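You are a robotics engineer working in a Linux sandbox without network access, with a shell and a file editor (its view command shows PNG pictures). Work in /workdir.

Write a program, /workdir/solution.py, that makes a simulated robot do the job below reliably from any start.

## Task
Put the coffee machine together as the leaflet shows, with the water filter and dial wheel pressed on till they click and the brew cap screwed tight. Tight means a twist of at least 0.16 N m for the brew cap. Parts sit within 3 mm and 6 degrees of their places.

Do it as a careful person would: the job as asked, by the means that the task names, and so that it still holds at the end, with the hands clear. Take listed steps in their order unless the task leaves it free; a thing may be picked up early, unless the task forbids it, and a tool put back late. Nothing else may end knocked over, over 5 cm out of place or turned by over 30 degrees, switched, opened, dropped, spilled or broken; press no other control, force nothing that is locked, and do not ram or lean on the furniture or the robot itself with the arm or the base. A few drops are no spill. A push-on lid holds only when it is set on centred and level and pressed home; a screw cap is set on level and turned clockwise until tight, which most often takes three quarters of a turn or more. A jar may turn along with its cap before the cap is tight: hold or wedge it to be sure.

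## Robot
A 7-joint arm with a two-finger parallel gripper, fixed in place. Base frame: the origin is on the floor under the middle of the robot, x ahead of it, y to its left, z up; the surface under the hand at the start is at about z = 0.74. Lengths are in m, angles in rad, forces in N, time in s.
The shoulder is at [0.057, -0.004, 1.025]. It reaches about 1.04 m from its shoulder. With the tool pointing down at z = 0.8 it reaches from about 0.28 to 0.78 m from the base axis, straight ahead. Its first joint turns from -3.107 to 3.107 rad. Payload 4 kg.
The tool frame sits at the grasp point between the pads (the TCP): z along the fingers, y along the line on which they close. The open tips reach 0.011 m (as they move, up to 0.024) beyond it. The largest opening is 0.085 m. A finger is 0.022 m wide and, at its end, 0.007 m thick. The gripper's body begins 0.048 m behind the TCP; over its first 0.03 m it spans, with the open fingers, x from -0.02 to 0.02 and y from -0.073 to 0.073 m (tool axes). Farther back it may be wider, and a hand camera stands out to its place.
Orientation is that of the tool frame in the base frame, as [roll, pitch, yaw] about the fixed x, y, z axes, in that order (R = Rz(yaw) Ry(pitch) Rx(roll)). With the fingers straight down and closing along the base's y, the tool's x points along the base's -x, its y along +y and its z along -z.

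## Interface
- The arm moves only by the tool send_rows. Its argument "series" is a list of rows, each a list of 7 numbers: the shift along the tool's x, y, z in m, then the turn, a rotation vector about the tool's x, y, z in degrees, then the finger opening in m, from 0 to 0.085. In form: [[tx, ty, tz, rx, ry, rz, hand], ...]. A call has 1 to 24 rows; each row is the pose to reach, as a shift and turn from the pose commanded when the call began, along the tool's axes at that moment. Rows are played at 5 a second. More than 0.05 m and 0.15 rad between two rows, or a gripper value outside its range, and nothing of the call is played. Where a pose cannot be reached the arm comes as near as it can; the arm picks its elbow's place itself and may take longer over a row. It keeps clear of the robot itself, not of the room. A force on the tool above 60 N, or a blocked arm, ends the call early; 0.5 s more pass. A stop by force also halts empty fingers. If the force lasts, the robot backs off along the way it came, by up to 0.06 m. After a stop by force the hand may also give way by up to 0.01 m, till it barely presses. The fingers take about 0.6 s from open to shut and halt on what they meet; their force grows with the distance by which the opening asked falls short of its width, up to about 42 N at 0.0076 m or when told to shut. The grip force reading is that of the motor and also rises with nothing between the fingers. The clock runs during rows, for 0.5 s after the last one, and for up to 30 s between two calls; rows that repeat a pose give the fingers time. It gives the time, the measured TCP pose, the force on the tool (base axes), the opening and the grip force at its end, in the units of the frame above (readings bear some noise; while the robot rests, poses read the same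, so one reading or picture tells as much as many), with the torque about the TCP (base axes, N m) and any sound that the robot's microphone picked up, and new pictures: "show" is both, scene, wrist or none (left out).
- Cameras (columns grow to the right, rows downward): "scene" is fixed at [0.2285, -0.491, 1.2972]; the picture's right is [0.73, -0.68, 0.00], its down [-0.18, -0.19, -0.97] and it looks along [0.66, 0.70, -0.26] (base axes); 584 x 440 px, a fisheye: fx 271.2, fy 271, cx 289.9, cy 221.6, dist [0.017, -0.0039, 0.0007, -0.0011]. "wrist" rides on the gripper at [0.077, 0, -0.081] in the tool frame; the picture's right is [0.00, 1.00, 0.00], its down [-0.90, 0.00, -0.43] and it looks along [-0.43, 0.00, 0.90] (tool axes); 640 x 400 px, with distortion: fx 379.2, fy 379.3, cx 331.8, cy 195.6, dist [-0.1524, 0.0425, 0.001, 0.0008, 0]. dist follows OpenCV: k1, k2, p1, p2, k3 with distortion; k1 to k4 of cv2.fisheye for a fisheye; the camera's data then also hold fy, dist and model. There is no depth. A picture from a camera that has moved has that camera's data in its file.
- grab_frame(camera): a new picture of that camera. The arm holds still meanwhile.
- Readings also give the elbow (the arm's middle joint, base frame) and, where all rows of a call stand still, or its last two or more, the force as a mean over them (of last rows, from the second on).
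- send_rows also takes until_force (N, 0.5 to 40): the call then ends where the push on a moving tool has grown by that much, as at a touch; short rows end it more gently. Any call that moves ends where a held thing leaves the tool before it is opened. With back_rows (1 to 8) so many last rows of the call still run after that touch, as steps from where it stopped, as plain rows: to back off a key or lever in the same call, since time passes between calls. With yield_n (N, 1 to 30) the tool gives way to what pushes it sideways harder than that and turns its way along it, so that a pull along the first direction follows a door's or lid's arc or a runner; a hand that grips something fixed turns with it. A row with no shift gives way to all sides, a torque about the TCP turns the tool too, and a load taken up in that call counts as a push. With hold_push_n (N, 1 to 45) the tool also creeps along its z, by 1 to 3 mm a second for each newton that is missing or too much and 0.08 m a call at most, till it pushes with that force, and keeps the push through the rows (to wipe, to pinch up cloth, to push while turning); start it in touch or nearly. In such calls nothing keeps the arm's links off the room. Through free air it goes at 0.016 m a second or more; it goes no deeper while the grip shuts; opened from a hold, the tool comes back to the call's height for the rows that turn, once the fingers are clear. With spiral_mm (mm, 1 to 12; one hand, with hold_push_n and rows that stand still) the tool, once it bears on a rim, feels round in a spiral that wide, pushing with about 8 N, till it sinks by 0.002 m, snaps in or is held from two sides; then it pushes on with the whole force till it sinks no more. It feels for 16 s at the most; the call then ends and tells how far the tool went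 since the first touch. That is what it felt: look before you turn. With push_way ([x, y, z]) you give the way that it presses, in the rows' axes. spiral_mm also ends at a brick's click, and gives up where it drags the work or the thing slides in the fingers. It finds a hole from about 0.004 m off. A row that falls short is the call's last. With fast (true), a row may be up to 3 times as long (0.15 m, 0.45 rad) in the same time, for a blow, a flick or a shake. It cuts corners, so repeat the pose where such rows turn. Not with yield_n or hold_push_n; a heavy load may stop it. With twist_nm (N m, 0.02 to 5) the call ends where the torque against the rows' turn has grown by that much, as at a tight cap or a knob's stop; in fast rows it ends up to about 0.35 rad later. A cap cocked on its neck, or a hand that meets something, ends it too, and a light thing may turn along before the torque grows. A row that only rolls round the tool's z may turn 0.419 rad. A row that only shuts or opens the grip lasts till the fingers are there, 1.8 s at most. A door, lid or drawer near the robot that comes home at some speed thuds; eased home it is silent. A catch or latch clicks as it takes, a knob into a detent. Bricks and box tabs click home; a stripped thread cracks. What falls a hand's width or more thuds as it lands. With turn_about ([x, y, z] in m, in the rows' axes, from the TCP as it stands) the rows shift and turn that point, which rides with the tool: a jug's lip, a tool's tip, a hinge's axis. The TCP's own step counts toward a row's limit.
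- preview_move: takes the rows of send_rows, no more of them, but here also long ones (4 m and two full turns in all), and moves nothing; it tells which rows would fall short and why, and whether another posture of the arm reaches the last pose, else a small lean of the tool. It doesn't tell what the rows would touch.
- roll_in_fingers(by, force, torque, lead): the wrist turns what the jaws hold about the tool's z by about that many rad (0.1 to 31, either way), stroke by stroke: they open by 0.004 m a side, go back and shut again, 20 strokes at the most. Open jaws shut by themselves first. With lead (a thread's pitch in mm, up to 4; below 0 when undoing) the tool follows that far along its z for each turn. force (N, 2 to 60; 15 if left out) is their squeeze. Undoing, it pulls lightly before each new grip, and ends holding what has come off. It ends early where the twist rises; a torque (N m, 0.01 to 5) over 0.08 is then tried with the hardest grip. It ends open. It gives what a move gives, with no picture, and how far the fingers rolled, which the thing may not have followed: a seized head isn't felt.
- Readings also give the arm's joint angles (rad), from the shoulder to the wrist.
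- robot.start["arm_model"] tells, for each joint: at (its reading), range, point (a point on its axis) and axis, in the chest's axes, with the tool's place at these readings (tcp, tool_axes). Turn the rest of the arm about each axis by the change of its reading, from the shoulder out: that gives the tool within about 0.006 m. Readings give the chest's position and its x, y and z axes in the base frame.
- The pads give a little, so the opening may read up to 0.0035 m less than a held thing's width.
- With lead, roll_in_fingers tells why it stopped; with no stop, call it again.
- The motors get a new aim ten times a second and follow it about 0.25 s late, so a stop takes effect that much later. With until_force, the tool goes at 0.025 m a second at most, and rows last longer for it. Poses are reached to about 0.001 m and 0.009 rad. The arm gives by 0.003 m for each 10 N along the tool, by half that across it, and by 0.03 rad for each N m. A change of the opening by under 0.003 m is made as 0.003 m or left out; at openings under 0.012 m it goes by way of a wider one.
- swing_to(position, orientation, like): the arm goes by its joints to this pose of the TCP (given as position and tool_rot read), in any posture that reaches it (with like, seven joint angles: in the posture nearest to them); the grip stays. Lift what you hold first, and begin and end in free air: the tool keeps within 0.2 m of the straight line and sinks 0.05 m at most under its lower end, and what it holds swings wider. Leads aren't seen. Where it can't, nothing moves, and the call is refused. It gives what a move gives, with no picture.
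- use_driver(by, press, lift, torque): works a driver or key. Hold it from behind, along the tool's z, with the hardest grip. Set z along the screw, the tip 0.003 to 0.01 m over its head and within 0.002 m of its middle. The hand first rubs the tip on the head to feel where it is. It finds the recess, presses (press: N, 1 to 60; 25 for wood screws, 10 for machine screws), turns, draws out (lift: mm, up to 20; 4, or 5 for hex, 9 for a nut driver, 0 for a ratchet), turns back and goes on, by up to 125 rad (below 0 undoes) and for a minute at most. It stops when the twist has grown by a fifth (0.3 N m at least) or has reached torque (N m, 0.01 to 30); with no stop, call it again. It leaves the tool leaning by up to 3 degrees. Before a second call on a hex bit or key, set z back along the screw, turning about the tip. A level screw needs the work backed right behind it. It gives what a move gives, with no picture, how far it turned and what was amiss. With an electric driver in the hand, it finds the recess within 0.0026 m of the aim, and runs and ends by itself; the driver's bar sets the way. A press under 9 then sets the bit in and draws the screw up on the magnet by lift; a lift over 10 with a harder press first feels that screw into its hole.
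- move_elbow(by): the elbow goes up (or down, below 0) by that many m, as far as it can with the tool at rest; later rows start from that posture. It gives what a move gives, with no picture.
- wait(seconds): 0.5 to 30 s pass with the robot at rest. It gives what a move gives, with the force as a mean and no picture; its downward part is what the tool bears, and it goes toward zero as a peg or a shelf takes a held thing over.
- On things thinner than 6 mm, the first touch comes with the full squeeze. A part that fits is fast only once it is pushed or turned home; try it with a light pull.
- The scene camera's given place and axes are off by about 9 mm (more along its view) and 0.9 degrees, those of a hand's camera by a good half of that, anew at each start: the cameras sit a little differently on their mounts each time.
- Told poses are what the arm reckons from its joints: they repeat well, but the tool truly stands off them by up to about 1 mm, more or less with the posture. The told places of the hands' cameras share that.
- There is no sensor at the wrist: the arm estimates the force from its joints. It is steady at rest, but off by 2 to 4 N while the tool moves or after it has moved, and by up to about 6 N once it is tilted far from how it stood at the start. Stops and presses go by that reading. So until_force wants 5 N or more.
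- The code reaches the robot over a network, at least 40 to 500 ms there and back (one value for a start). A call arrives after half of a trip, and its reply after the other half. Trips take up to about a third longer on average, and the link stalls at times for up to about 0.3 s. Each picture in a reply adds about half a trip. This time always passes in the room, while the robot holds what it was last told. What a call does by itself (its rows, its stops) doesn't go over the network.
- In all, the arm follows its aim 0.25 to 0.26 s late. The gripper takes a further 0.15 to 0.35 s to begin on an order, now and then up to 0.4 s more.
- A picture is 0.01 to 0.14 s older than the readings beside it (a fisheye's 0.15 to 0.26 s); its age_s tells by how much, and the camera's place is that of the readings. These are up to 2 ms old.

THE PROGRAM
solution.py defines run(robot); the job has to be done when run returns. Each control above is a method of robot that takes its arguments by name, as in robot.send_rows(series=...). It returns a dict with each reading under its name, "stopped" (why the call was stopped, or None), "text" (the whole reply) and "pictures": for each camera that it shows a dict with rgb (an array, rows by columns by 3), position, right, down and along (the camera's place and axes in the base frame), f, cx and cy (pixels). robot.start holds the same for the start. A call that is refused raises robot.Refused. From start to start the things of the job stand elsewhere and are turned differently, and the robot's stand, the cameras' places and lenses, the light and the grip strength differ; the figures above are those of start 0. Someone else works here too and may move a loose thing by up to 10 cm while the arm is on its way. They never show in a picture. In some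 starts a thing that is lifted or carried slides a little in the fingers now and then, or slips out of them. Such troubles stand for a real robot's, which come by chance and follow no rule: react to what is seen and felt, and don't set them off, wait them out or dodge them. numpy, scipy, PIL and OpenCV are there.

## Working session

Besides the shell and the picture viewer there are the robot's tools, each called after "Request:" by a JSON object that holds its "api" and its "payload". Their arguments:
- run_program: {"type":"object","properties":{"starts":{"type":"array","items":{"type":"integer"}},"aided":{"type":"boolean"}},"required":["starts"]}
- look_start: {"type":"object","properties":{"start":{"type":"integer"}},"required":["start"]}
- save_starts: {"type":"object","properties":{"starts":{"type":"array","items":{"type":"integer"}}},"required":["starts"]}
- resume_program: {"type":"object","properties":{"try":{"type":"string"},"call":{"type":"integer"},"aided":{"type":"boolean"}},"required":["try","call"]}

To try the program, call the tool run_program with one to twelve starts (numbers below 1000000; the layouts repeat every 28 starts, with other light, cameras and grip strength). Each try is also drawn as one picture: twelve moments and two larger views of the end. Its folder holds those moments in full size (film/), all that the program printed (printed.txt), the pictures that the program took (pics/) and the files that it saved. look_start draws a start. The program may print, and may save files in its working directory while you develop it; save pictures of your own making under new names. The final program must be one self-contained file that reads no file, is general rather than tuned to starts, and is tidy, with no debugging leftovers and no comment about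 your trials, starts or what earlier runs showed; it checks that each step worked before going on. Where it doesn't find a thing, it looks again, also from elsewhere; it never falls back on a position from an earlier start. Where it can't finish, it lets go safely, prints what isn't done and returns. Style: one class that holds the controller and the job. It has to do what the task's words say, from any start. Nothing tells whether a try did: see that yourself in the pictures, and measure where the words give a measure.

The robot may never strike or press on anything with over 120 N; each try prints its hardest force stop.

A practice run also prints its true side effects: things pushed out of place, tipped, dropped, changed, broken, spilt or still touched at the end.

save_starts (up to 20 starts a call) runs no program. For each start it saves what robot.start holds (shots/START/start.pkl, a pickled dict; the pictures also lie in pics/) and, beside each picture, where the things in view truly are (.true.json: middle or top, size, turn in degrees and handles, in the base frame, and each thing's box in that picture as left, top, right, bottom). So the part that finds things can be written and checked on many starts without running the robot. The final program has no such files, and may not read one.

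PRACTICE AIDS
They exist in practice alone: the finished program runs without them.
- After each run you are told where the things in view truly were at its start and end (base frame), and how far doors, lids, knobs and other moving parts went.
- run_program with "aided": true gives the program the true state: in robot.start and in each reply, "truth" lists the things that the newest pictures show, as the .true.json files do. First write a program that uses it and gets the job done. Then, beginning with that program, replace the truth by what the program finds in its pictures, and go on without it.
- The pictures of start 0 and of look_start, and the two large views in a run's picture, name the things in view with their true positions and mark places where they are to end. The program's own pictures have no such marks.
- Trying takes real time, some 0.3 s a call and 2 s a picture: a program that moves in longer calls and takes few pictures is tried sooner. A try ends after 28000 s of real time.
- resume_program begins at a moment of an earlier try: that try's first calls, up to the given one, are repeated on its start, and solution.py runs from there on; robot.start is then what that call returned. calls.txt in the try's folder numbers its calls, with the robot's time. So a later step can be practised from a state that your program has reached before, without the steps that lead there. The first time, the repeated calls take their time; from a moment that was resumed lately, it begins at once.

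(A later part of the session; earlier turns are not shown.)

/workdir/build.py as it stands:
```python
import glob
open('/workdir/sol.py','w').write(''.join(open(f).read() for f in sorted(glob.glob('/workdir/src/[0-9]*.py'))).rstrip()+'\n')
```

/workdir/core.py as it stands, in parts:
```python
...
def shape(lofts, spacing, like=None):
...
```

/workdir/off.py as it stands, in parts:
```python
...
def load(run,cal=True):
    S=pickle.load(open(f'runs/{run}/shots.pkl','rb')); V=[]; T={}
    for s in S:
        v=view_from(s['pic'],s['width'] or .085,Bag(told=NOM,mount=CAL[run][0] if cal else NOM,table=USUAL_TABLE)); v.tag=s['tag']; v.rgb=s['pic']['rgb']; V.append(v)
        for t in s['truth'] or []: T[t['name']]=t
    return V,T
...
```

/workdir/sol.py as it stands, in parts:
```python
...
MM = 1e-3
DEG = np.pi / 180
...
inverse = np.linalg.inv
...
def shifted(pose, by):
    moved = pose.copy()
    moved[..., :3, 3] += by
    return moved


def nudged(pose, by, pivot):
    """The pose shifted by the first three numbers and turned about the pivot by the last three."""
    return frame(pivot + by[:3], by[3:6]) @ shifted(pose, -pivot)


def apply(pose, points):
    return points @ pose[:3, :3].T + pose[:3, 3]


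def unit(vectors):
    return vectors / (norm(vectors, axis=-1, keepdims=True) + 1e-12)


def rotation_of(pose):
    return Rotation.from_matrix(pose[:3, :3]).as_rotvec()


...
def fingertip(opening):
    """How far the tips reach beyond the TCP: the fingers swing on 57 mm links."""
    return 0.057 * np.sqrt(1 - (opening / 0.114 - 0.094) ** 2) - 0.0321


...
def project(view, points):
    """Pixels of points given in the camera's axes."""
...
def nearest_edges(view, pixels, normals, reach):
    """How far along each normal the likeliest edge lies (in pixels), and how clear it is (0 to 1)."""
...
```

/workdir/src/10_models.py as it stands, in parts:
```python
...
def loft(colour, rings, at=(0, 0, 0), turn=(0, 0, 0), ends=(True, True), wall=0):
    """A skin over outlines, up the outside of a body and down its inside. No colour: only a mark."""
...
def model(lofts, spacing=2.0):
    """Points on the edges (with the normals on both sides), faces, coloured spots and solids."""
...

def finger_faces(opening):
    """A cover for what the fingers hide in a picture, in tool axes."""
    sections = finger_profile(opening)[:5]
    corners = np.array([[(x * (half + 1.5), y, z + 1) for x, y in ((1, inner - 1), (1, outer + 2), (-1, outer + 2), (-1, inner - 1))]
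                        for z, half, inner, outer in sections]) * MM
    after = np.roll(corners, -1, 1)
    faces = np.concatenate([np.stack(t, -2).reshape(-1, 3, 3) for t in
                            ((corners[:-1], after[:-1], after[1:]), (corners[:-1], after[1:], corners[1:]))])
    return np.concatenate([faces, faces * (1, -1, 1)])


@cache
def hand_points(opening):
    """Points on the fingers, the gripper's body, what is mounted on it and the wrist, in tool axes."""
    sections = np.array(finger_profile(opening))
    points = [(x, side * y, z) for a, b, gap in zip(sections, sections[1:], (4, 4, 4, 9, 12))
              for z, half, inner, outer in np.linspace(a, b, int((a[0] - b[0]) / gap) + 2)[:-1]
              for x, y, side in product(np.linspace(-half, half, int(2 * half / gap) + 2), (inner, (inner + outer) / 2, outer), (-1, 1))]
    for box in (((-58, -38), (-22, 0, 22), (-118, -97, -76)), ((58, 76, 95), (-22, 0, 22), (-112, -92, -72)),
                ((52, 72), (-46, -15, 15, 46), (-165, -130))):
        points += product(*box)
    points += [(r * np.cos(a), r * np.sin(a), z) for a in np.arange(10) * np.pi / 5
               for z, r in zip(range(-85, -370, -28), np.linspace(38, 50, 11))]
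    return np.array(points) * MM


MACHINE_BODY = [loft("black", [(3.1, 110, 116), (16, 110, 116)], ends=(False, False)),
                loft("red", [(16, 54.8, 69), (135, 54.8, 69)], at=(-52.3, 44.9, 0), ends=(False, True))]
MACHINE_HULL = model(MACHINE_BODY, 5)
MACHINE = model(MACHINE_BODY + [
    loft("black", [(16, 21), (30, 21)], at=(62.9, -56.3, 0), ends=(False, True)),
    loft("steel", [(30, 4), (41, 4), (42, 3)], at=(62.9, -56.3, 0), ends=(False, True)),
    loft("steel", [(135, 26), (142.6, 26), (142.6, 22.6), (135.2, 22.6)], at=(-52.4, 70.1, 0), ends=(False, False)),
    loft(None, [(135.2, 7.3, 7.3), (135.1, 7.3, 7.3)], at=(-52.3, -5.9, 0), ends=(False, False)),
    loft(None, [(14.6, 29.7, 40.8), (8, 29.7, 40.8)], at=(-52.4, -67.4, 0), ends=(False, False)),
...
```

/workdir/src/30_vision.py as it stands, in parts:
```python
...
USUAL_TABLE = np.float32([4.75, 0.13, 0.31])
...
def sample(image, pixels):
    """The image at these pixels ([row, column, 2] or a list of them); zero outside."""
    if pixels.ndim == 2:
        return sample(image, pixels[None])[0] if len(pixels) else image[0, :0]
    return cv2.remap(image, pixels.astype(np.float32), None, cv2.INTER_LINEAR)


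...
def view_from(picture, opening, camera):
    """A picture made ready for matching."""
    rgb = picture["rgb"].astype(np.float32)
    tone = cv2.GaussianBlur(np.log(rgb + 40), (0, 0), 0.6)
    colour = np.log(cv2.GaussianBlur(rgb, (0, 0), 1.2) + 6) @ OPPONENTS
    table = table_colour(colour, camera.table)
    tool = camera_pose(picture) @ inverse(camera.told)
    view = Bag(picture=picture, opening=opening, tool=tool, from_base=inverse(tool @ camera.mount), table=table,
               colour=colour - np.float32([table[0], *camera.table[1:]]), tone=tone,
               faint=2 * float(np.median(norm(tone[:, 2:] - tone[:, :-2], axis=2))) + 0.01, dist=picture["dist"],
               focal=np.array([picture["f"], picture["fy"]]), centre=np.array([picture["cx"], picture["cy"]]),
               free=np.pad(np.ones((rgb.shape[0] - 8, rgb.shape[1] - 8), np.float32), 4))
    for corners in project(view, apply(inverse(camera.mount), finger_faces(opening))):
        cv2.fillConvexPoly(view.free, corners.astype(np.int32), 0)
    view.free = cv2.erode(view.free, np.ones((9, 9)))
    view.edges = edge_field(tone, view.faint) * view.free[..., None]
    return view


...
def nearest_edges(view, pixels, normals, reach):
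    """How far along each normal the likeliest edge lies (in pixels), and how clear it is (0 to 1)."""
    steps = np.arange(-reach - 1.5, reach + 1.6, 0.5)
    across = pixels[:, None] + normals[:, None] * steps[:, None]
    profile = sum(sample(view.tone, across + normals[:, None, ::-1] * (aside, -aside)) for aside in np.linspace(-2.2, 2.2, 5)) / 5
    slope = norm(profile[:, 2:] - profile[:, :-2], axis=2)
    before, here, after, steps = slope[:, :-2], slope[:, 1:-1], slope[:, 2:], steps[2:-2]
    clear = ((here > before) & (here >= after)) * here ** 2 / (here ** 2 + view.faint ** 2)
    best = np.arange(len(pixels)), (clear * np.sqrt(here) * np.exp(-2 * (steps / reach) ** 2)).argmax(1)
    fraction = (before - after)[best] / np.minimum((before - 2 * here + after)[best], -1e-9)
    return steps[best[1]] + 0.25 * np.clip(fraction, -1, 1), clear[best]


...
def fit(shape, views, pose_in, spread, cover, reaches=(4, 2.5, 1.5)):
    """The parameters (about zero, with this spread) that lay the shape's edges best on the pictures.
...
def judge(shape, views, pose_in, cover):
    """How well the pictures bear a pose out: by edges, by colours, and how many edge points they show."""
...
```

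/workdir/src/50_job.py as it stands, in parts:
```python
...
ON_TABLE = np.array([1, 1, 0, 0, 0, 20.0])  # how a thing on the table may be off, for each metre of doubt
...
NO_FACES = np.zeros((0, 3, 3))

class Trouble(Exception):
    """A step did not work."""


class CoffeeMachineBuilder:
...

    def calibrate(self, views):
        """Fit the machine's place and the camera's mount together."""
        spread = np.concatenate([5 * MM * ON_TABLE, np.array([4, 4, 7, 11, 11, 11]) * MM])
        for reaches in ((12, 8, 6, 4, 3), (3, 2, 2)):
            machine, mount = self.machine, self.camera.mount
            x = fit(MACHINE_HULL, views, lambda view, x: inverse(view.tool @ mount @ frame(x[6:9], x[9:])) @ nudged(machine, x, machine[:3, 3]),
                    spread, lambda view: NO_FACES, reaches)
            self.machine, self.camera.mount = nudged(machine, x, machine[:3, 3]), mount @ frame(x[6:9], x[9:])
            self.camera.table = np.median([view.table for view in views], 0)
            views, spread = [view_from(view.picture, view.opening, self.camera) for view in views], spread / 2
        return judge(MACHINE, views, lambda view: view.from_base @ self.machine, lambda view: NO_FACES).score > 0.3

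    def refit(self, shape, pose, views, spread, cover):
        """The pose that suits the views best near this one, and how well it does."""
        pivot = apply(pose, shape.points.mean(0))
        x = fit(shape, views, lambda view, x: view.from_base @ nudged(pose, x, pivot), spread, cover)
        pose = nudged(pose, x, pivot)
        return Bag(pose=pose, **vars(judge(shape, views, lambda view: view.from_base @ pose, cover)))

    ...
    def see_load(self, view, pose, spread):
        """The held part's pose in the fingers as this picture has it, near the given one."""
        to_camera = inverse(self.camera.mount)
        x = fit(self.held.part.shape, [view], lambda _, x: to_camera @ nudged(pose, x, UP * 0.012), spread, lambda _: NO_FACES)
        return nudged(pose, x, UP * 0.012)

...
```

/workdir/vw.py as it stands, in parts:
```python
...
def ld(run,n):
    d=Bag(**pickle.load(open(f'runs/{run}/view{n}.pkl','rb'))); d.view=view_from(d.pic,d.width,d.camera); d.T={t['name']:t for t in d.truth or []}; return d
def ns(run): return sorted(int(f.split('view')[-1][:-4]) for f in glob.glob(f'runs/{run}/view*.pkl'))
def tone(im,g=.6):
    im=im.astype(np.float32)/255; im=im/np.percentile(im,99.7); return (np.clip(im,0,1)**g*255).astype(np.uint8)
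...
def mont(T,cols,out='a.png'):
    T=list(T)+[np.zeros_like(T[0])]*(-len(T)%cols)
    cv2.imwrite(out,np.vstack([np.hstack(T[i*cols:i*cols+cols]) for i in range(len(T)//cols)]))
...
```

```bash
cd /workdir; cat src/60_handle.py; cat wrap.py; cat sm.py; cat vw.py
```

```text
    # ------------------------------------------------------------ handling

    def pick(self, part, plan):
        grasp, pose = plan.grasp, plan.source.pose
        self.set_fingers(grasp.wide)
        self.go(self.backed(pose @ grasp.pose), [pose @ grasp.pose])
        found = self.refit(part.shape, pose, [self.picture()], 1.2 * MM * ON_TABLE, self.cover(part))
        if found.score < 0.25:
            raise Trouble("it is no longer where it was")
        self.places[part.name], tool = found.pose, found.pose @ grasp.pose
        self.move(self.backed(tool, 0.04))
        self.move(tool, step=0.005, until_force=9)
        self.settle(tool)
        tool = self.tool
        self.set_fingers(0)
        if not max(grasp.width - 5 * MM, 0.2 * grasp.width) < self.width < grasp.width + 3 * MM:
            self.let_go(grasp.wide)
            raise Trouble("the fingers missed it")
        pose = inverse(grasp.pose)
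        pose[[0, 2], 3] = (inverse(tool) @ found.pose)[[0, 2], 3]
        self.held = Bag(part=part, width=self.width, pose=pose)
        self.held.seen = self.see_load(self.picture(), pose, IN_FINGERS * (0.4, 1, 0.4, 1, 0.1, 1))
        self.move(shifted(tool, UP * 0.03), step=0.01)

    def let_go(self, opening=None):
        """Open the fingers and draw them back."""
        if self.held:
            self.places[self.held.part.name] = self.tool @ self.held.pose
        self.held = None
        self.set_fingers(opening or min(OPEN, self.width + 0.009))
        self.move(self.backed(self.tool), step=0.01)

    def bring(self, pose, way, on_machine):
        """Carry the load to the start of its way and measure it there. Returns where it is to go, as seen from there."""
        tools = [shifted(pose, offset) @ inverse(self.held.pose) for offset in way]
        self.go(tools[0], tools[1:])
        for _ in range(3):
            view = self.picture()
            self.measure_load(view)
            seen = self.measure_machine(view) @ inverse(self.machine) @ pose if on_machine else pose
            tools = [shifted(seen, offset) @ inverse(self.held.pose) for offset in way]
            if self.clearance(tools, hand_points(round(self.width + MM, 3))) < -2.5 * MM or strain(self.arm, np.array(tools)).min() == np.inf:
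                raise Trouble("it sits askew in the fingers")
            if norm((inverse(self.tool) @ tools[0] - np.eye(4))[:3] * (0.05, 0.05, 0.05, 1)) < 4 * MM:
                break
            self.move(tools[0])
        return seen, tools

    def advance(self, goal, way, force):
        """Push on toward the goal and a little beyond. Returns how far short of it the tool ends."""
        self.follow(line(self.tool, shifted(goal, way * MM), 0.002), until_force=force)
        return (goal - self.tool)[:3, 3] @ way

    def press(self, way, force, **more):
        """Bear along this way with that force for a moment, then take the strain out of the arm."""
        self.follow([self.tool] * 7, hold_push_n=force, push_way=(way @ self.tool[:3, :3]).tolist(), **more)
        self.follow([shifted(self.tool, -way * GIVE * (force - 3))])

    def set_aside(self, target):
        part = self.held.part
        _, tools = self.bring(target.pose, target.way, on_machine=False)
        self.move(shifted(tools[-1], UP * 0.008), step=0.005, until_force=9)
        self.advance(shifted(tools[-1], -UP * MM), -UP, 6)
        self.let_go()
        self.places[part.name] = target.pose

    def insert(self, part, target):
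        """Bring the held part to its seat and do there what the part needs."""
        way = unit(target.way[-1] - target.way[-2])
        for _ in range(3):
            seat, tools = self.bring(target.pose, target.way, on_machine=True)
            self.move(*tools[1:-1], step=0.005, until_force=9)
            self.settle(tools[-2])
            allowed = {"click": 4, "screw": 10, "push": 10}.get(part.finish, 2.2) * MM
            if self.advance(tools[-1], way, 10) > allowed:
                self.press(way, 9, spiral_mm=4)
            if (tools[-1] - self.tool)[:3, 3] @ way < allowed:
                break
            self.move(*tools[-2::-1], step=0.005)
        else:
            raise Trouble("it would not go in")
        if part.finish == "screw":
            self.screw()
        clicked = part.finish == "click" and self.click_home(26)
        self.let_go()
        if part.finish == "push":
            self.push_home(seat, way)
        elif part.finish == "click" and not clicked:
            self.press_top(part, seat)

    def click_home(self, most):
        """Press ever harder until it clicks."""
        before = self.clicks
        for force in range(18, most + 1, 4):
            self.press(-UP, force)
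            if self.clicks > before:
                return True
        return False

    def press_top(self, part, seat):
        """Press a part home with shut fingers on its top."""
        tool = frame(rotation=self.tool[:3, :3])
        touch = shifted(tool, seat[:3, 3] + UP * 2 * part.middle[2] - tool[:3, 2] * fingertip(0))
        self.move(shifted(touch, UP * 0.03))
        self.set_fingers(0)
        self.move(shifted(touch, UP * 0.014))
        self.advance(touch, -UP, 8)
        clicked = self.click_home(38)
        self.move(shifted(touch, UP * 0.04))
        if not clicked:
            raise Trouble("it did not click")

    def push_home(self, pose, way):
        """Push the bin the rest of its way with shut fingers on its handle."""
        tool = frame(rotation=self.tool[:3, :3])
        tip = tool[:3, 2] * fingertip(0)
        touch = shifted(tool, apply(pose, np.array([0, -43.6, 31]) * MM) - tip - way * 0.011 * abs(tool[2, 2]))
        ready = shifted(touch, -way * 0.052)
        self.move(self.backed(ready))
        self.set_fingers(0)
        self.move(ready)
        self.follow(line(self.tool, shifted(touch, -way * 0.006), 0.004), until_force=12)
        self.advance(shifted(touch, way * MM), way, 8)
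        self.move(shifted(touch, -way * 0.015), self.backed(shifted(touch, -way * 0.015)), step=0.01)

    def stroke(self, pivot, step):
        """Poses that turn the tool about an upright axis, step by step, as far as the arm allows."""
        poses = np.array([nudged(self.tool, np.array([0, 0, 0, 0, 0, step * k]), pivot) for k in range(24)])
        return poses[:sum(strain(self.arm, poses[:count]).min() < 2 for count in range(1, 25))]

    def screw(self):
        import wrap
        log, f = wrap.log, wrap.f
        held = self.held
        pivot = (self.tool @ held.pose)[:3, 3]
        z0, total = self.tool[2, 3], 0
        log('  cap starts at', f((inverse(self.machine) @ self.tool @ held.pose)[:3, 3]))
        for _ in range(14):
            start = self.tool
            poses = self.stroke(pivot, -0.07)
            stopped = len(poses) > 1 and self.follow(poses, hold_push_n=6, push_way=(-UP @ self.tool[:3, :3]).tolist(), twist_nm=0.3)
            turned = -rotation_of(self.tool @ inverse(start))[2]
            total += turned
            log('  stroke turned %.0f total %.0f dz %.1f' % (turned / DEG, total / DEG, (self.tool[2, 3] - z0) * 1e3), 'M', f(self.moment, 1, 2), 'F', f(self.force, 1), 'q7 %.2f' % self.joints[6], stopped)
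            if stopped:
                self.follow([self.tool] * 3)
                log('  rest M', f(self.moment, 1, 2))
                self.held = None
                self.set_fingers(held.width + 0.012)
                log('  open M', f(self.moment, 1, 2))
                self.places[held.part.name] = self.tool @ held.pose
                return
            self.held = None
            self.follow([shifted(self.tool, UP * MM)])
            self.set_fingers(held.width + 0.012)
            log('  open M', f(self.moment, 1, 2))
            self.move(*self.stroke(pivot, 0.07)[1:])
            self.set_fingers(0)
            self.held = held

    def check(self, part):
        """Whether the part is seen at its seat."""
        self.set_fingers(OPEN)
        view = self.picture()
        machine = self.measure_machine(view)
        found = self.refit(part.shape, machine @ part.seat, [view], np.array([1.5, 1.5, 2.5, 30, 30, 30]) * MM, self.cover(part))
        found.off = inverse(machine @ part.seat) @ found.pose
        found.home = True
        return found

    def put_down(self):
        """Set the load on the table in the way that the hand manages best."""
        part = self.held.part
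        grasp = Bag(pose=inverse(self.held.pose), width=round(self.width, 3), wide=min(OPEN, round(self.width + 0.01, 3)))
        spot = self.free_spot(part)
        targets = [(self.stage(part, [grasp], rest, spot).rate(0), rest.flips) for rest in part.rests]
        target = min(targets, key=lambda pair: pair[0].cost + 3 * pair[1])[0]
        if target.cost == np.inf:
            raise Trouble("there is no room to put it down")
        self.set_aside(target)

    def fit_part(self, part):
        """Take a part to its seat. After any trouble, get the hand free and begin with that part again."""
        for _ in range(8):
            try:
                if self.held:
                    self.put_down()
                self.set_fingers(OPEN)
                self.locate(part)
                plan = self.plan(part)
                self.pick(part, plan)
                if not plan.direct:
                    self.set_aside(plan.target)
                    continue
                self.insert(part, plan.target)
                if self.check(part).home:
                    self.seated.append(part)
                    return True
            except Trouble as trouble:
                print(f"{part.name}: {trouble}")
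        return False

    def build(self):
        self.find_machine()
        self.survey(PARTS)
        for part in PARTS:
            if not self.fit_part(part):
                break


def run(robot):
    CoffeeMachineBuilder(robot).build()
"""development wrapper: logs, truth errors, state for resume"""
import sys, pickle, time, traceback, os
import numpy as np
import sol
from sol import *
P={p.name:p for p in PARTS}
LOG=open('log.txt','w'); REP=open('replies.txt','w')
def f(v,k=1e3,d=1): return '['+' '.join('%.*f'%(d,x*k) for x in np.ravel(v))+']'
def pf(M): return f(M[:3,3])+f(rotation_of(M),1/DEG)
class Proxy:
    def __init__(s,robot,n=0):
        s.robot=robot; s.start=robot.start; s.Refused=robot.Refused; s.n=n; s.truth={}; s.fresh=set(); s.t=0; s.pics=[]; s.last=robot.start; s.note(robot.start)
    def note(s,r):
        if r.get('truth'):
            s.fresh={t['name'] for t in r['truth']}
            for t in r['truth']: s.truth[t['name']]=t
        s.t=r.get('t',s.t)
    def __getattr__(s,name):
        def call(**kw):
            s.n+=1
            short={k:(v if k!='series' else '%d rows last %s'%(len(v),np.round(v[-1],4).tolist())) for k,v in kw.items()}
            try: r=getattr(s.robot,name)(**kw)
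            except s.Refused as e:
                log('REFUSED',name,str(e)[:200],{k:np.round(v,3).tolist() for k,v in kw.items() if k!='series'}); raise
            s.note(r); s.last=r
            REP.write('#%d %s %s\n%s\n'%(s.n,name,short,r['text'] if name!='grab_frame' else '')); REP.flush()
            extra=[k for k in r if k not in ('stopped','text','t','position','tool_rot','force','mean force','moment','width','grasp_force','joint angles','elbow','truth','pictures','chest position','chest axes','taken','stopped in row') and not k.startswith('joints allow') and not k.startswith('stopped in')]
            if r.get('stopped') or extra: log('  >',name,'stopped=%s'%str(r.get('stopped'))[:60],{k:r[k] for k in extra},'F',r.get('force'))
            return r
        return call
RB=None
def log(*a):
    LOG.write('%4d %5.0f '%(RB.n,RB.t)+' '.join(str(x) for x in a)+'\n'); LOG.flush()
def tpose(t):
    return frame((*t['centre'][:2],TABLE))@spin(t['yaw']*DEG)
class Dev(CoffeeMachineBuilder):
    def terr(s,part,pose):
        t=RB.truth.get(part.name)
        if not t or part.name not in RB.fresh: return '-'
        yaw=np.arctan2(pose[1,0],pose[0,0])/DEG-t['yaw']
        return 'err'+f(apply(pose,part.middle)-t['centre'])+(' yaw%.1f'%((yaw+180/part.turns)%(360/part.turns)-180/part.turns) if part.turns else '')+' tilt%s'%t['tilt']
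    def inmachine(s,part):
        t=RB.truth.get(part.name); m=RB.truth.get('coffee machine')
        if not t or part.name not in RB.fresh: return '-'
        return 'TRUE c'+f(apply(inverse(tpose(m)),np.array(t['centre'])),d=0)+' exp'+f(apply(part.seat,part.middle),d=0)+' ft'+f(np.array(t['foot_top_z'])-TABLE,d=0)+' yaw%.0f tilt%s'%((t['yaw']-m['yaw']+180)%360-180,t['tilt'])
    def save(s,tag):
        d={k:v for k,v in vars(s).items() if k not in('robot','seated','held')}
        d['seated']=[p.name for p in s.seated]; d['held']=s.held and Bag(**{**vars(s.held),'part':s.held.part.name})
        pickle.dump(d,open('state%d.pkl'%RB.n,'wb')); log('== STATE',tag)
    def picture(s):
        v=super().picture()
        RB.pics.append(dict(n=RB.n,pic=v.picture,width=s.width,truth=RB.last.get('truth'),machine=s.machine,places=dict(s.places),seated=[p.name for p in s.seated],
             held=s.held and (s.held.part.name,s.held.pose.copy()),who=sys._getframe(1).f_code.co_name,camera=Bag(**vars(s.camera))))
        if KEEP: pickle.dump(RB.pics[-1],open('view%d.pkl'%RB.n,'wb'))
        RB.pics.clear()
        return v
    def find_machine(s):
        super().find_machine(); t=RB.truth.get('coffee machine')
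        log('machine',pf(s.machine),'err',t and pf(inverse(tpose(t))@s.machine),'mount',pf(inverse(s.camera.told)@s.camera.mount))
    def survey(s,parts,*a,**k):
        super().survey(parts,*a,**k); log('survey',a,k,'missing',[p.name for p in parts if p.name not in s.places])
    def locate(s,part,*a,**k):
        r=super().locate(part,*a,**k); log('located',part.name,f(s.places[part.name][:3,3],d=0),s.terr(part,s.places[part.name])); return r
    def plan(s,part,*a,**k):
        t0=time.process_time(); pl=super().plan(part,*a,**k); g=pl.grasp; z=g.pose[:3,2]
        log('plan w%.0f lean%.0f at%s g%.1f s%.1f t%.1f%s %.0fs'%(g.width*1e3,np.degrees(np.arctan2(-g.pose[2,0],-z[2])),f(apply(g.pose,UP*fingertip(g.width)),d=0),g.cost,pl.source.cost,pl.target.cost,'' if pl.direct else ' STAGE',time.process_time()-t0))
        return pl
    def pick(s,part,plan):
        super().pick(part,plan); log('picked width %.1f force %s'%(s.width*1e3,RB.last.get('grasp_force')))
    def measure_load(s,view,*a,**k):
        before=s.held.pose; r=super().measure_load(view,*a,**k); p=s.held.part
        j=judge(p.shape,[view],lambda v:inverse(s.camera.mount)@s.held.pose,lambda _:NO_FACES)
        d=s.held.pose@inverse(before)
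        log('  load moved',f(apply(s.held.pose,p.middle)-apply(before,p.middle)),f(rotation_of(d),1/DEG),'px%.1f e%.2f c%.2f n%d'%(s.slid,j.edge,j.colour,j.count),s.terr(p,s.tool@s.held.pose)); return r
    def measure_machine(s,view,*a,**k):
        old=s.machine; m=super().measure_machine(view,*a,**k); log('  machine seen',pf(inverse(old)@m)); return m
    def settle(s,goal):
        a=s.tool; super().settle(goal); pass
    def advance(s,goal,way,force,*a,**k):
        r=super().advance(goal,way,force,*a,**k); log('  advance short %.1f'%(r*1e3),'off',f((s.tool-goal)[:3,3]),'F',f(s.force,1)); return r
    def press(s,way,force,**k):
        a=s.tool; r=super().press(way,force,**k); log('  press',force,k,'moved',f((s.tool-a)[:3,3]),'F',f(s.force,1),'clicks',s.clicks); return r
    def let_go(s,*a,**k):
        if s.held and s.machine is not None: log('  letgo at',pf(inverse(s.machine@s.held.part.seat)@s.tool@s.held.pose)[:40],'F',f(s.force,1))
        return super().let_go(*a,**k)
    def check(s,part,*a,**k):
        r=super().check(part,*a,**k); log('  check',part.name,pf(r.off),'e%.2f c%.2f n%d'%(r.edge,r.colour,r.count),r.home,s.inmachine(part)); return r
    def fit_part(s,part,*a,**k):
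        s.save(part.name); return super().fit_part(part,*a,**k)
KEEP=True
_init=Trouble.__init__
def _tinit(self,*a): _init(self,*a); log('!! TROUBLE',*a,'in',sys._getframe(1).f_code.co_name,'<',sys._getframe(2).f_code.co_name,'<',sys._getframe(3).f_code.co_name)
Trouble.__init__=_tinit
def begin(robot,cls=None,state=None):
    global RB
    cls=cls or Dev
    if state is None:
        RB=Proxy(robot); return cls(RB)
    RB=Proxy(robot,int(state.split('state')[-1][:-4])); B=cls.__new__(cls); d=pickle.load(open(state,'rb')); vars(B).update(d); B.robot=RB
    B.seated=[P[n] for n in B.seated]
    if B.held: B.held.part=P[B.held.part]
    return B
import sys,glob,re
run=sys.argv[1]; pat=sys.argv[2] if len(sys.argv)>2 and sys.argv[2] else r"TROUBLE|missing \['|left the|thud|crack|False|spiral"
w=int(sys.argv[3]) if len(sys.argv)>3 else 130; n=int(sys.argv[4]) if len(sys.argv)>4 else 14
for d in sorted(glob.glob(f'runs/{run}*')):
    L=open(d+'/log.txt').read().splitlines()
    print('---',d[5:],L[-1][:11],'seated',sum(bool(re.search('check.*True',l)) for l in L))
    for l in [l for l in L if re.search(pat,l)][:n]: print(re.sub(' +',' ',l)[:w])
from sol import *
import pickle,sys,glob
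P={p.name:p for p in PARTS}
def ld(run,n):
    d=Bag(**pickle.load(open(f'runs/{run}/view{n}.pkl','rb'))); d.view=view_from(d.pic,d.width,d.camera); d.T={t['name']:t for t in d.truth or []}; return d
def ns(run): return sorted(int(f.split('view')[-1][:-4]) for f in glob.glob(f'runs/{run}/view*.pkl'))
def tone(im,g=.6):
    im=im.astype(np.float32)/255; im=im/np.percentile(im,99.7); return (np.clip(im,0,1)**g*255).astype(np.uint8)
def draw(d,sc=1,items=None,crop=None,label=''):
    im=cv2.resize(tone(d.pic['rgb'][...,::-1]),None,fx=sc,fy=sc,interpolation=cv2.INTER_CUBIC); v=d.view
    if items is None:
        items=[(MACHINE,v.from_base@d.machine,(0,255,0))] if d.machine is not None else []
        items+=[(P[n].shape,v.from_base@d.machine@P[n].seat,(255,255,0)) for n in d.seated]
        if d.held: items.append((P[d.held[0]].shape,inverse(d.camera.mount)@d.held[1],(0,0,255)))
    for shape,pose,c in items:
        for p in trace(shape,v,pose,NO_FACES)[1]: cv2.circle(im,tuple(((p+.5)*sc-.5).round().astype(int)),0 if sc<2 else 1,c,-1)
    if crop: x,y,w,h=[int(k*sc) for k in crop]; im=im[y:y+h,x:x+w]
    im=im[::-1,::-1].copy(); cv2.putText(im,label,(5,15),0,.5,(0,255,255)); return im
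def mont(T,cols,out='a.png'):
    T=list(T)+[np.zeros_like(T[0])]*(-len(T)%cols)
    cv2.imwrite(out,np.vstack([np.hstack(T[i*cols:i*cols+cols]) for i in range(len(T)//cols)]))
if __name__=='__main__':
    run,cols,sc=sys.argv[1],int(sys.argv[2]),float(sys.argv[3]); plain=sys.argv[4]=='p'
    mont([draw(ld(run,int(n)),sc,[] if plain else None,label=n) for n in sys.argv[5:]],cols)
```

View /workdir/start0/pics/000_scene.png

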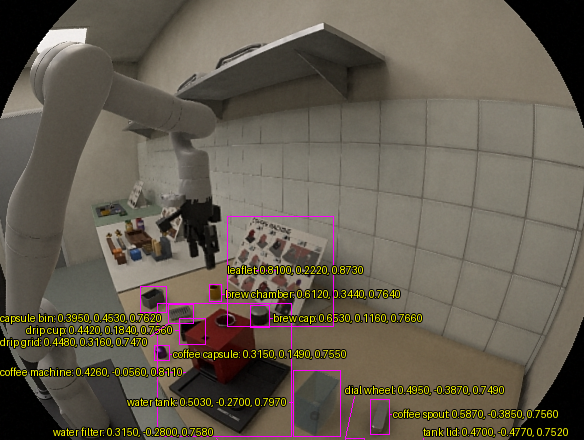

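```bash
cd /workdir; ls runs | tr '\n' ' '; cat > fp.py <<'E'
from vw import *
run='011_start2'
for n in ns(run):
    d=pickle.load(open(f'runs/{run}/view{n}.pkl','rb'))
    if d['who'] in('pick','bring'): print(n,d['who'],'%.1f'%(d['width']*1e3),d['held'] and d['held'][0].split()[-1],end='; ')
E
OMP_NUM_THREADS=1 python3 fp.py; cat hd.py
```

```text
002_start1 004_start0 005_start16 005_start5 006_start17 007_start0 007_start13 007_start3 007_start6 008_start1 008_start11 008_start12 008_start15 008_start2 008_start4 008_start7 008_start8 009_start0 009_start2 009_start3 010_start0 010_start2 010_start3 010_start4 011_start0 011_start1 011_start2 011_start5 011_start6 011_start7 012_start2 013_start2 48 pick 75.9 None; 53 pick 56.1 bin; 59 bring 56.1 bin; 91 pick 78.9 None; 95 pick 58.1 cup; 100 bring 58.1 cup; 123 pick 78.5 None; 127 pick 58.1 grid; 132 bring 58.1 grid; 155 pick 52.1 None; 162 pick 32.0 wheel; 165 bring 32.0 wheel; 187 pick 77.9 None; 193 pick 58.1 tank; 198 bring 58.1 tank; 219 pick 56.1 None; 225 pick 36.0 filter; 231 bring 36.0 filter; 247 pick 33.7 None; 254 pick 13.9 filter; 259 bring 13.9 filter; 275 pick 34.3 None; 297 pick 34.3 None; 302 pick 13.9 lid; 307 bring 13.9 lid; 328 pick 64.4 None; 334 pick 43.9 chamber; 357 pick 64.4 None; 364 pick 43.9 chamber; 369 bring 43.9 chamber; 391 pick 52.5 None; 395 pick 31.7 capsule; 400 bring 31.7 capsule; 422 pick 79.2 None; 426 pick 58.7 cap; 431 bring 58.7 cap; 486 pick 44.9 None; 490 pick 24.1 spout; 495 bring 24.1 spout; 504 bring 24.1 spout; 514 bring 24.1 spout; 516 bring 24.1 spout; 527 bring 24.1 spout; 545 pick 43.9 None; 552 pick 24.1 spout; 557 bring 24.1 spout; from vw import *
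def pairs(runs):
    out=[]
    for r in runs:
        first=None
        for n in ns(r):
            d=Bag(**pickle.load(open(f'runs/{r}/view{n}.pkl','rb')))
            if d.held and d.who=='pick': first=n; k=0
            elif d.held and d.who=='bring' and first: out.append((r,first,n,k,d.held[0])); k+=1
    return out
def rns(*pat): return sorted(p.split('/')[1] for q in pat for p in glob.glob('runs/'+q))
def tool_of(d): return camera_pose(d.pic)@inverse(d.camera.told)
if __name__=='__main__':
  last=None
  for r,a,b,k,name in pairs(rns('011*')):
    if k: continue
    A,B=[Bag(**pickle.load(open(f'runs/{r}/view{n}.pkl','rb'))) for n in (a,b)]
    ta,tb=[{t['name']:t for t in d.truth}.get(name) for d in (A,B)]
    if not(ta and tb): continue
    ca,cb=[apply(inverse(tool_of(d)),np.array(t['centre'])) for d,t in((A,ta),(B,tb))]
    off=apply(A.held[1],P[name].middle)
    if r!=last: print('\n'+r,end=': '); last=r
    print('%s(%.0f) %s t%d'%(name.split()[1],off[0]*1e3,((cb-ca)*1e3)[[0,2]].round().astype(int),tb['tilt']),end='; ')
```

```bash
cd /workdir; cat > fp.py <<'E'
from vw import *
run='011_start2'
T=[]
for n in (155,247,162,259):
    d=ld(run,n); v=d.view
    im=cv2.resize(tone(d.pic['rgb'][...,::-1],.45),None,fx=2,fy=2,interpolation=cv2.INTER_CUBIC)
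    tip=fingertip(d.width); g=d.width/2
    for s in (1,-1):
        for x in (.011,):
            c=np.array([(x,s*g,tip),(x,s*(g+.0065),tip),(x,s*(g+.0065),tip-.0375),(x,s*g,tip-.0375)])
            for p in project(v,apply(inverse(d.camera.mount),c)): cv2.circle(im,tuple(((p+.5)*2-.5).round().astype(int)),1,(0,0,255),-1)
    cs,_=cv2.findContours(np.uint8(cv2.resize(v.free,None,fx=2,fy=2)>.5),cv2.RETR_LIST,cv2.CHAIN_APPROX_NONE); cv2.drawContours(im,cs,-1,(0,255,0),1)
    T.append(im[300:,300:1020])
mont(T,2)
E
OMP_NUM_THREADS=1 python3 fp.py
```

```text
(no output)
```

View /workdir/a.png

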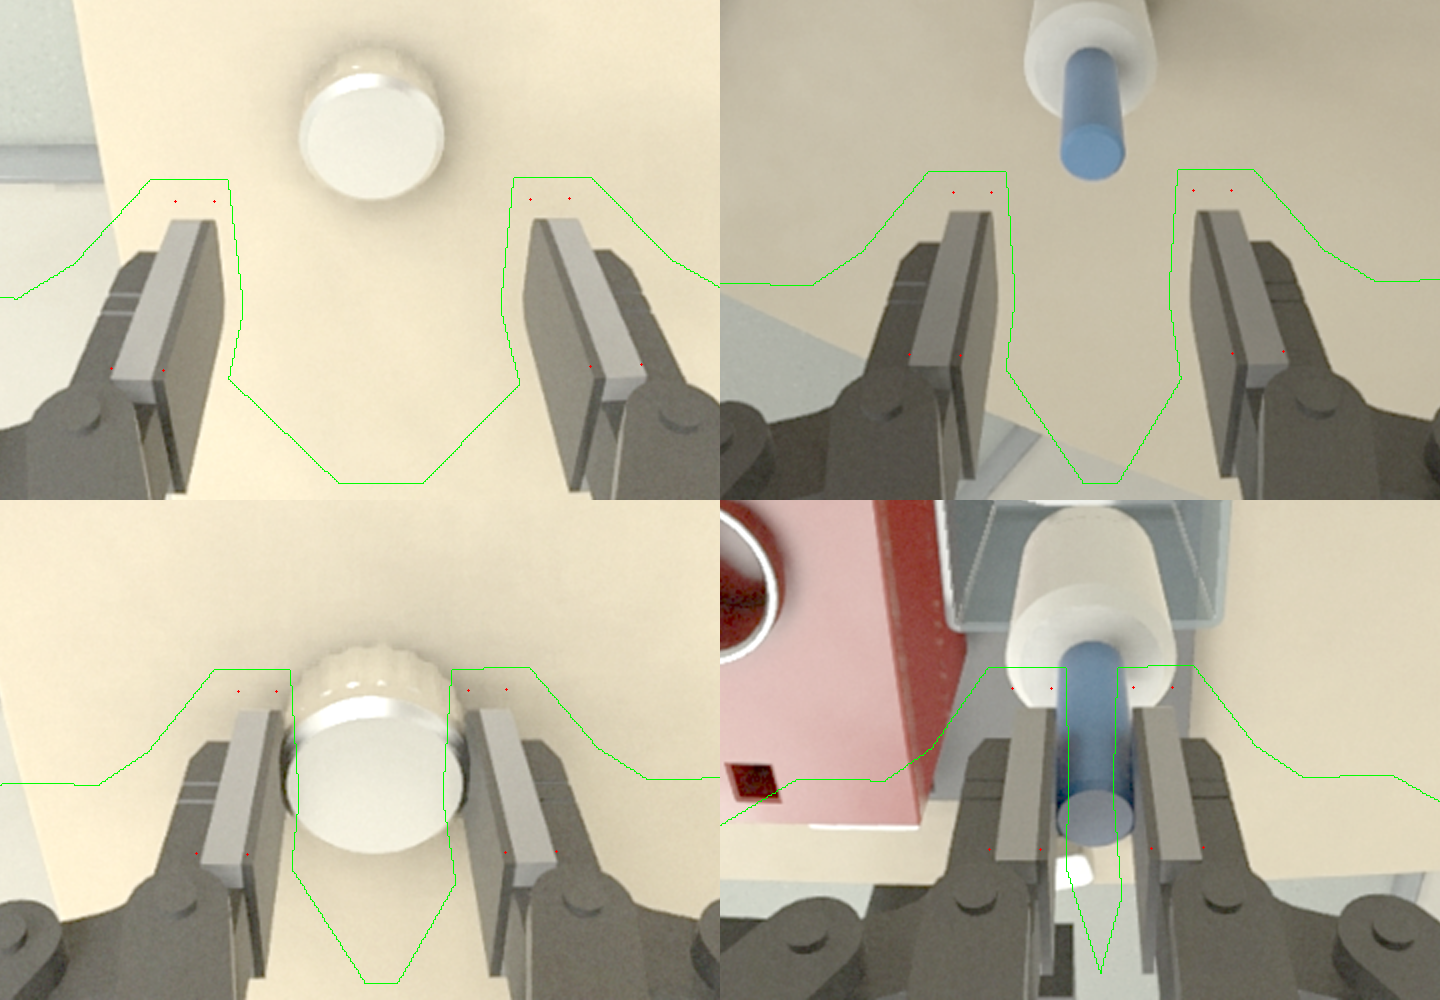

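```bash
cd /workdir; cat > fp.py <<'E'
from vw import *
from scipy.optimize import least_squares
def rect(x,w):
    # x: face x, tip, back, inner, outer, dy (mm)
    g=w/2; t=fingertip(w); pts=[];al=[]
    for s in(1,-1):
        a,b=s*(g+x[3]*MM)+x[5]*MM,s*(g+x[4]*MM)+x[5]*MM; z0,z1=t+x[1]*MM,t+x[2]*MM
        for u in np.linspace(.2,.8,5):
            pts+=[(x[0]*MM,a+(b-a)*u,z0),(x[0]*MM,a+(b-a)*u,z1)]; al+=[(0,1,0)]*2
        for u in np.linspace(.08,.92,14):
            pts+=[(x[0]*MM,a,z0+(z1-z0)*u),(x[0]*MM,b,z0+(z1-z0)*u)]; al+=[(0,0,1)]*2
    return np.array(pts),np.array(al,float)
def go(d,x):
    v=d.view; M=inverse(d.camera.mount)
    for reach in(7,5,3,2,1.5):
        p,al=rect(x,d.width); px=project(v,apply(M,p)); nr=unit(project(v,apply(M,p+al*1e-4))-px)[:,::-1]*(1,-1)
        off,cl=nearest_edges(v,px,nr,reach); tg=px+nr*off[:,None]
        r=least_squares(lambda x:((project(v,apply(M,rect(x,d.width)[0]))-tg)*nr).sum(1)*cl,x,loss='cauchy',f_scale=.5); x=r.x
    return x,np.median(np.abs(r.fun))
if __name__=='__main__':
  for run in ['010_start3','010_start4','011_start0','011_start1','011_start2','011_start5','011_start6','011_start7']:
    X={}
    for n in ns(run)[10:]:
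        d=Bag(**pickle.load(open(f'runs/{run}/view{n}.pkl','rb')))
        k=int(d.width*1e3/17)
        if d.held or len(X.get(k,[]))>=3: continue
        d=ld(run,n); x,e=go(d,np.array([11,-2.5,-38,1.5,7,0.])); X.setdefault(k,[]).append([d.width*1e3,*x,e])
    print(run,(inverse(d.camera.told)@d.camera.mount)[:3,3].round(4)*1e3)
    for k in sorted(X): print('   ',np.median(X[k],0).round(1))
E
OMP_NUM_THREADS=1 python3 fp.py
```

```text
010_start3 [2.2 2.  6.1]
    [ 0.000e+00 -3.038e+02  4.850e+02  2.772e+02  4.600e+00  3.480e+01
 -1.060e+01  2.000e-01]
    [ 22.8   7.7   0.  -35.7   2.2   7.5   0.3   0.1]
    [ 3.7400e+01 -1.0786e+03  1.6677e+03  1.0324e+03  3.8890e+02  4.8460e+02
 -3.9600e+01  1.0000e-01]
    [ 66.8  32.  -35.2 -57.6 -10.5  -7.2   1.2   0.1]
    [ 78.4 -50.4  81.1  13.1  42.3  52.4  -2.1   0.1]
    [ 85.3   8.    1.1 -37.1   4.1   9.8   0.7   0.1]
010_start4 [-2.   1.6 -1.8]
    [  6.1  -2.6  18.7 -23.1   4.4  10.6  -0.1   0.1]
    [ 2.240e+01 -2.619e+02  4.358e+02  2.573e+02  5.690e+01  8.380e+01
  7.900e+00  1.000e-01]
    [ 4.07e+01 -6.61e+01  1.19e+02  4.37e+01  2.85e+01  3.98e+01  2.00e+00
  1.00e-01]
    [ 6.760e+01 -9.330e+01  1.537e+02  6.340e+01  6.020e+01  7.370e+01
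  2.700e+00  1.000e-01]
    [ 77.9 -41.5  73.5  11.   34.7  44.1   1.1   0.1]
    [ 85.1   7.6   1.5 -34.8   4.5  10.   -0.4   0.1]
011_start0 [ 6.7 -0.3 -5.2]
    [ 3.360e+01 -3.676e+02  5.762e+02  3.527e+02  9.560e+01  1.400e+02
 -3.490e+01  2.000e-01]
    [ 3.940e+01 -5.358e+02  8.304e+02  5.226e+02  1.547e+02  2.157e+02
 -5.570e+01  1.000e-01]
    [ 5.6000e+01 -2.2326e+03  3.3583e+03  2.1643e+03  9.6460e+02  1.1948e+03
 -2.3470e+02  1.0000e-01]
    [ 76.4 -17.9  35.2 -13.8  20.8  28.4  -1.5   0.1]
    [ 8.520e+01 -9.460e+01  1.384e+02  5.170e+01  7.130e+01  8.490e+01
 -8.600e+00  1.000e-01]
011_start1 [-4.2  1.9  7. ]
    [ 3.380e+01 -6.170e+01  1.097e+02  3.390e+01  2.440e+01  3.590e+01
  4.700e+00  1.000e-01]
    [ 3.930e+01 -4.212e+02  6.647e+02  3.877e+02  1.383e+02  1.803e+02
  2.750e+01  1.000e-01]
    [ 5.630e+01 -1.412e+02  2.194e+02  9.890e+01  8.750e+01  1.058e+02
  9.700e+00  1.000e-01]
    [ 78.3  -6.5  21.4 -23.1  13.2  21.9   2.2   0.1]
    [ 85.3  23.1 -19.1 -47.2  -6.2  -2.   -0.7   0.1]
011_start2 [-1.6 -2.1 -3.7]
    [ 33.7  38.9 -46.9 -66.9  -6.   -3.   -0.4   0.1]
    [ 3.430e+01 -1.176e+02  1.838e+02  8.700e+01  3.650e+01  5.110e+01
  3.200e+00  1.000e-01]
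    [ 5.610e+01 -1.746e+02  2.616e+02  1.362e+02  7.520e+01  9.410e+01
  4.500e+00  1.000e-01]
    [ 84.8 -33.7  53.6  -3.3  29.9  38.3   1.1   0.1]
    [ 85.1  -1.   10.9 -29.3   9.1  15.1   0.4   0.1]
011_start5 [-5.3  0.5  4.3]
    [ 3.3600e+01 -1.1640e+03  1.7584e+03  1.0996e+03  3.4030e+02  4.3820e+02
  1.0230e+02  1.0000e-01]
    [ 3.440e+01 -2.347e+02  3.653e+02  1.990e+02  7.290e+01  9.740e+01
  2.160e+01  1.000e-01]
    [ 5.280e+01 -6.250e+01  1.038e+02  3.010e+01  3.350e+01  4.440e+01
  6.600e+00  1.000e-01]
    [ 76.4 -63.1  97.4  23.6  47.8  58.7   6.7   0.1]
    [ 85.2  -2.3  14.1 -27.5  11.1  17.3   1.4   0.1]
011_start6 [-2.1 -3.9 -9.9]
    [ 34.3  29.1 -31.  -56.5  -3.    0.9  -0.2   0.1]
    [ 56.1  -3.1  15.  -25.5   8.   14.2   0.8   0.1]
    [ 7.830e+01 -1.349e+02  1.923e+02  9.030e+01  8.090e+01  9.630e+01
  4.800e+00  1.000e-01]
    [ 8.5100e+01 -2.5865e+03  3.5963e+03  2.1514e+03  1.7597e+03  1.8997e+03
  3.5700e+01  1.0000e-01]
011_start7 [ 1.5 -2.1 -4.9]
    [ 3.360e+01 -5.828e+02  8.726e+02  5.485e+02  1.584e+02  2.068e+02
 -1.270e+01  1.000e-01]
    [ 34.8  13.6  -9.1 -41.8   0.8   5.6  -0.4   0.1]
    [ 56.   50.5 -60.5 -75.1 -17.7 -15.5   0.3   0.1]
    [ 78.  -27.9  47.   -5.9  24.3  32.2  -1.3   0.1]
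    [ 8.520e+01 -8.210e+01  1.173e+02  3.680e+01  6.060e+01  7.250e+01
  0.000e+00  1.000e-01]
```

```bash
cd /workdir; sed -i 's/pts=\[\];al=\[\]/pts=[];al=[]; x=np.array([11,*x[1:]])/; s/X.setdefault(k,\[\]).append(\[d.width\*1e3,\*x,e\])/X.setdefault(k,[]).append([d.width*1e3,*x[1:]])/' fp.py; sed -i "s/for k in sorted(X): print('   ',np.median(X\[k\],0).round(1))/print('   ',*[np.median(X[k],0).round(1).tolist() for k in sorted(X)[-4::3]+sorted(X)[1:2]])/" fp.py; OMP_NUM_THREADS=1 python3 fp.py
```

```text
010_start3 [2.2 2.  6.1]
    [37.4, -5.3, -39.0, 1.5, 6.6, 0.5] [85.3, -5.1, -38.4, 1.4, 6.5, 0.3] [22.8, -5.1, -39.1, 1.5, 6.6, 0.5]
010_start4 [-2.   1.6 -1.8]
    [40.7, -3.5, -37.7, 1.9, 7.1, -0.5] [85.1, -3.0, -37.8, 2.2, 7.4, -0.5] [22.4, -3.6, -37.8, 1.8, 7.0, -0.5]
011_start0 [ 6.7 -0.3 -5.2]
    [39.4, -5.0, -39.0, 1.0, 7.7, 0.3] [85.2, -4.6, -39.0, 1.9, 7.2, 1.2] [39.4, -5.0, -39.0, 1.0, 7.7, 0.3]
011_start1 [-4.2  1.9  7. ]
    [39.3, -3.2, -37.8, 2.0, 7.2, 0.0] [85.3, -2.9, -37.7, 2.6, 7.9, 0.0] [39.3, -3.2, -37.8, 2.0, 7.2, 0.0]
011_start2 [-1.6 -2.1 -3.7]
    [34.3, -5.4, -39.4, 1.5, 6.6, 0.2] [85.1, -5.2, -39.2, 1.4, 6.5, 0.1] [34.3, -5.4, -39.4, 1.5, 6.6, 0.2]
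011_start5 [-5.3  0.5  4.3]
    [34.4, -3.8, -38.1, 1.7, 6.8, 0.2] [85.2, -3.4, -37.9, 1.9, 7.0, 0.2] [34.4, -3.8, -38.1, 1.7, 6.8, 0.2]
011_start6 [-2.1 -3.9 -9.9]
    [34.3, -4.6, -38.5, 1.7, 6.8, 0.3] [85.1, -1.0, -38.0, 1.7, 5.2, 1.3] [56.1, -4.5, -38.2, 1.6, 6.8, 0.4]
011_start7 [ 1.5 -2.1 -4.9]
    [34.8, -5.3, -39.2, 1.5, 6.5, -0.5] [85.2, -4.7, -38.9, 1.5, 6.5, -0.5] [34.8, -5.3, -39.2, 1.5, 6.5, -0.5]
```

```bash
cd /workdir; cp -r src src_v1; python3 - <<'E'
import re
p='src/10_models.py'; s=open(p).read()
a=s.index('def finger_faces'); b=s.index('@cache\ndef hand_points')
s=s[:a]+'''def finger_faces(opening):
    """A cover for what the fingers hide in a picture, in tool axes."""
    tip, gap = fingertip(opening) / MM, opening / MM / 2
    pieces = [loft("black", [(tip - 39, 11.2, 3.8), (tip - 3.8, 11.2, 3.8)], at=(0, gap + 3.6, 0)),
              loft("black", [(tip - 39, 8, 7.5), (tip - 10, 8, 6)], at=(0, gap + 8.5, 0)),
              loft("black", [(-60, 24, 28), (tip - 38, 20, 11), (tip - 31, 20, 6)], at=(0, gap + 15, 0))]
    faces = np.concatenate([piece.faces for piece in pieces])
    return np.concatenate([faces, faces * (1, -1, 1)])


'''+s[b:]
open(p,'w').write(s)
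p='src/20_parts.py'; s=open(p).read()
s=s.replace('''MACHINE_BODY = [''','''PADS = model([loft(None, [(0.05, 17.15, 2.6), (0, 17.15, 2.6)], at=(11, side * 46.9, -10.3), turn=(0, np.pi / 2, 0), ends=(False, False))
              for side in (-1, 1)], 1.5)  # the light sides of the open fingertips
MACHINE_BODY = [''',1)
open(p,'w').write(s)
p='src/30_vision.py'; s=open(p).read()
s=s.replace('''    for corners in project(view, apply(inverse(camera.mount), finger_faces(opening))):
        cv2.fillConvexPoly(view.free, corners.astype(np.int32), 0)
    view.free = cv2.erode(view.free, np.ones((9, 9)))
''','''    if opening is not None:
        for corners in project(view, apply(inverse(camera.mount), finger_faces(opening))):
            cv2.fillConvexPoly(view.free, corners.round().astype(np.int32), 0)
    view.free = cv2.erode(view.free, np.ones((5, 5)))
''')
s=s.replace('''    """A picture made ready for matching."""''','''    """A picture made ready for matching. The fingers are blanked out if their opening is given."""''')
s=s.replace('''    clear = ((here > before) & (here >= after)) * here ** 2 / (here ** 2 + view.faint ** 2)
''','''    clear = ((here > before) & (here >= after)) * here ** 2 / (here ** 2 + view.faint ** 2) * sample(view.free, across[:, 2:-2])
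''')
s=s.replace("(rgb.shape[0] - 8, rgb.shape[1] - 8), np.float32), 4))","(rgb.shape[0] - 10, rgb.shape[1] - 10), np.float32), 5))")
open(p,'w').write(s)
p='src/50_job.py'; s=open(p).read()
a=s.index('    def calibrate'); b=s.index('    def refit(')
s=s[:a]+'''    def calibrate(self, views):
        """Fit the machine's place and the camera's mount together; the finger pads then pin down the mount's shift."""
        camera = self.camera
        camera.table = np.median([view.table for view in views], 0)
        whole = [view_from(view.picture, None, camera) for view in views]
        pivot, slack, reaches = camera.mount[:3, 3], (4, 4, 7, 11, 11, 11), (12, 8, 6, 4, 3)
        for _ in range(3):
            machine, mount = self.machine, camera.mount
            x = fit(MACHINE_HULL, views, lambda view, x: inverse(view.tool @ nudged(mount, x[6:], pivot)) @ nudged(machine, x, machine[:3, 3]),
                    np.array([*reaches[0] * 0.4 * ON_TABLE, *slack]) * MM, no_cover, reaches)
            self.machine, mount = nudged(machine, x, machine[:3, 3]), nudged(mount, x[6:], pivot)
            camera.mount = shifted(mount, fit(PADS, whole, lambda _, x: inverse(shifted(mount, x)), np.full(3, 1.5 * MM), no_cover))
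            pivot, slack, reaches = PADS.points.mean(0), (0, 0, 0, 6, 6, 6), (4, 3, 2, 2)
            views = [view_from(view.picture, view.opening, camera) for view in views]
        return judge(MACHINE, views, lambda view: view.from_base @ self.machine, no_cover).score > 0.3

'''+s[b:]
s=s.replace("lambda view: NO_FACES","no_cover").replace("lambda _: NO_FACES","no_cover")
s=s.replace('''class Trouble(''','''def no_cover(_):
    return NO_FACES


class Trouble(''')
open(p,'w').write(s)
E
python3 build.py; cat > recal.py <<'E'
from vw import *
def recal(run):
    N=ns(run); D=[Bag(**pickle.load(open(f'runs/{run}/view{n}.pkl','rb'))) for n in N[:16]]
    k=[i for i,d in enumerate(D) if d.machine is not None][0]
    B=CoffeeMachineBuilder.__new__(CoffeeMachineBuilder); told=D[0].camera.told
    B.camera=Bag(told=told,mount=told,table=USUAL_TABLE); B.machine=D[k].machine
    ok=B.calibrate([view_from(d.pic,d.width,B.camera) for d in D[k-2:k+6]])
    return B,ok,D[-1]
if __name__=='__main__':
  import fp
  C={}
  for run in ['010_start3','010_start4','011_start0','011_start1','011_start2','011_start5','011_start6','011_start7']:
    B,ok,d=recal(run); C[run]=B.camera
    t=[t for t in d.truth if t['name']=='coffee machine']
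    e=inverse(d.camera.mount)@B.camera.mount
    print(run,ok,'dmount',(e[:3,3]*1e3).round(1),(rotation_of(e)/DEG).round(2),'dmach',((B.machine-d.machine)[:3,3]*1e3).round(1),end=' ')
    X=[]
    for n in ns(run)[20:]:
        d=Bag(**pickle.load(open(f'runs/{run}/view{n}.pkl','rb')))
        if not d.held and d.width<.06 and len(X)<3: d.camera=B.camera; d.view=view_from(d.pic,None,B.camera); X.append(fp.go(d,np.array([11,-4,-38,1.8,7,0.]))[0][1:])
    print(np.median(X,0).round(1))
  pickle.dump(C,open('cams.pkl','wb'))
E
time OMP_NUM_THREADS=1 python3 recal.py
```

```text
Traceback (most recent call last):
  File "/workdir/recal.py", line 13, in <module>
    B,ok,d=recal(run); C[run]=B.camera
           ~~~~~^^^^^
  File "/workdir/recal.py", line 7, in recal
    ok=B.calibrate([view_from(d.pic,d.width,B.camera) for d in D[k-2:k+6]])
  File "/workdir/sol.py", line 848, in calibrate
    camera.mount = shifted(mount, fit(PADS, whole, lambda _, x: inverse(shifted(mount, x)), np.full(3, 1.5 * MM), no_cover))
                                      ^^^^
NameError: name 'PADS' is not defined. Did you mean: 'PARTS'?

real	0m2.229s
user	0m1.894s
sys	0m0.312s
```

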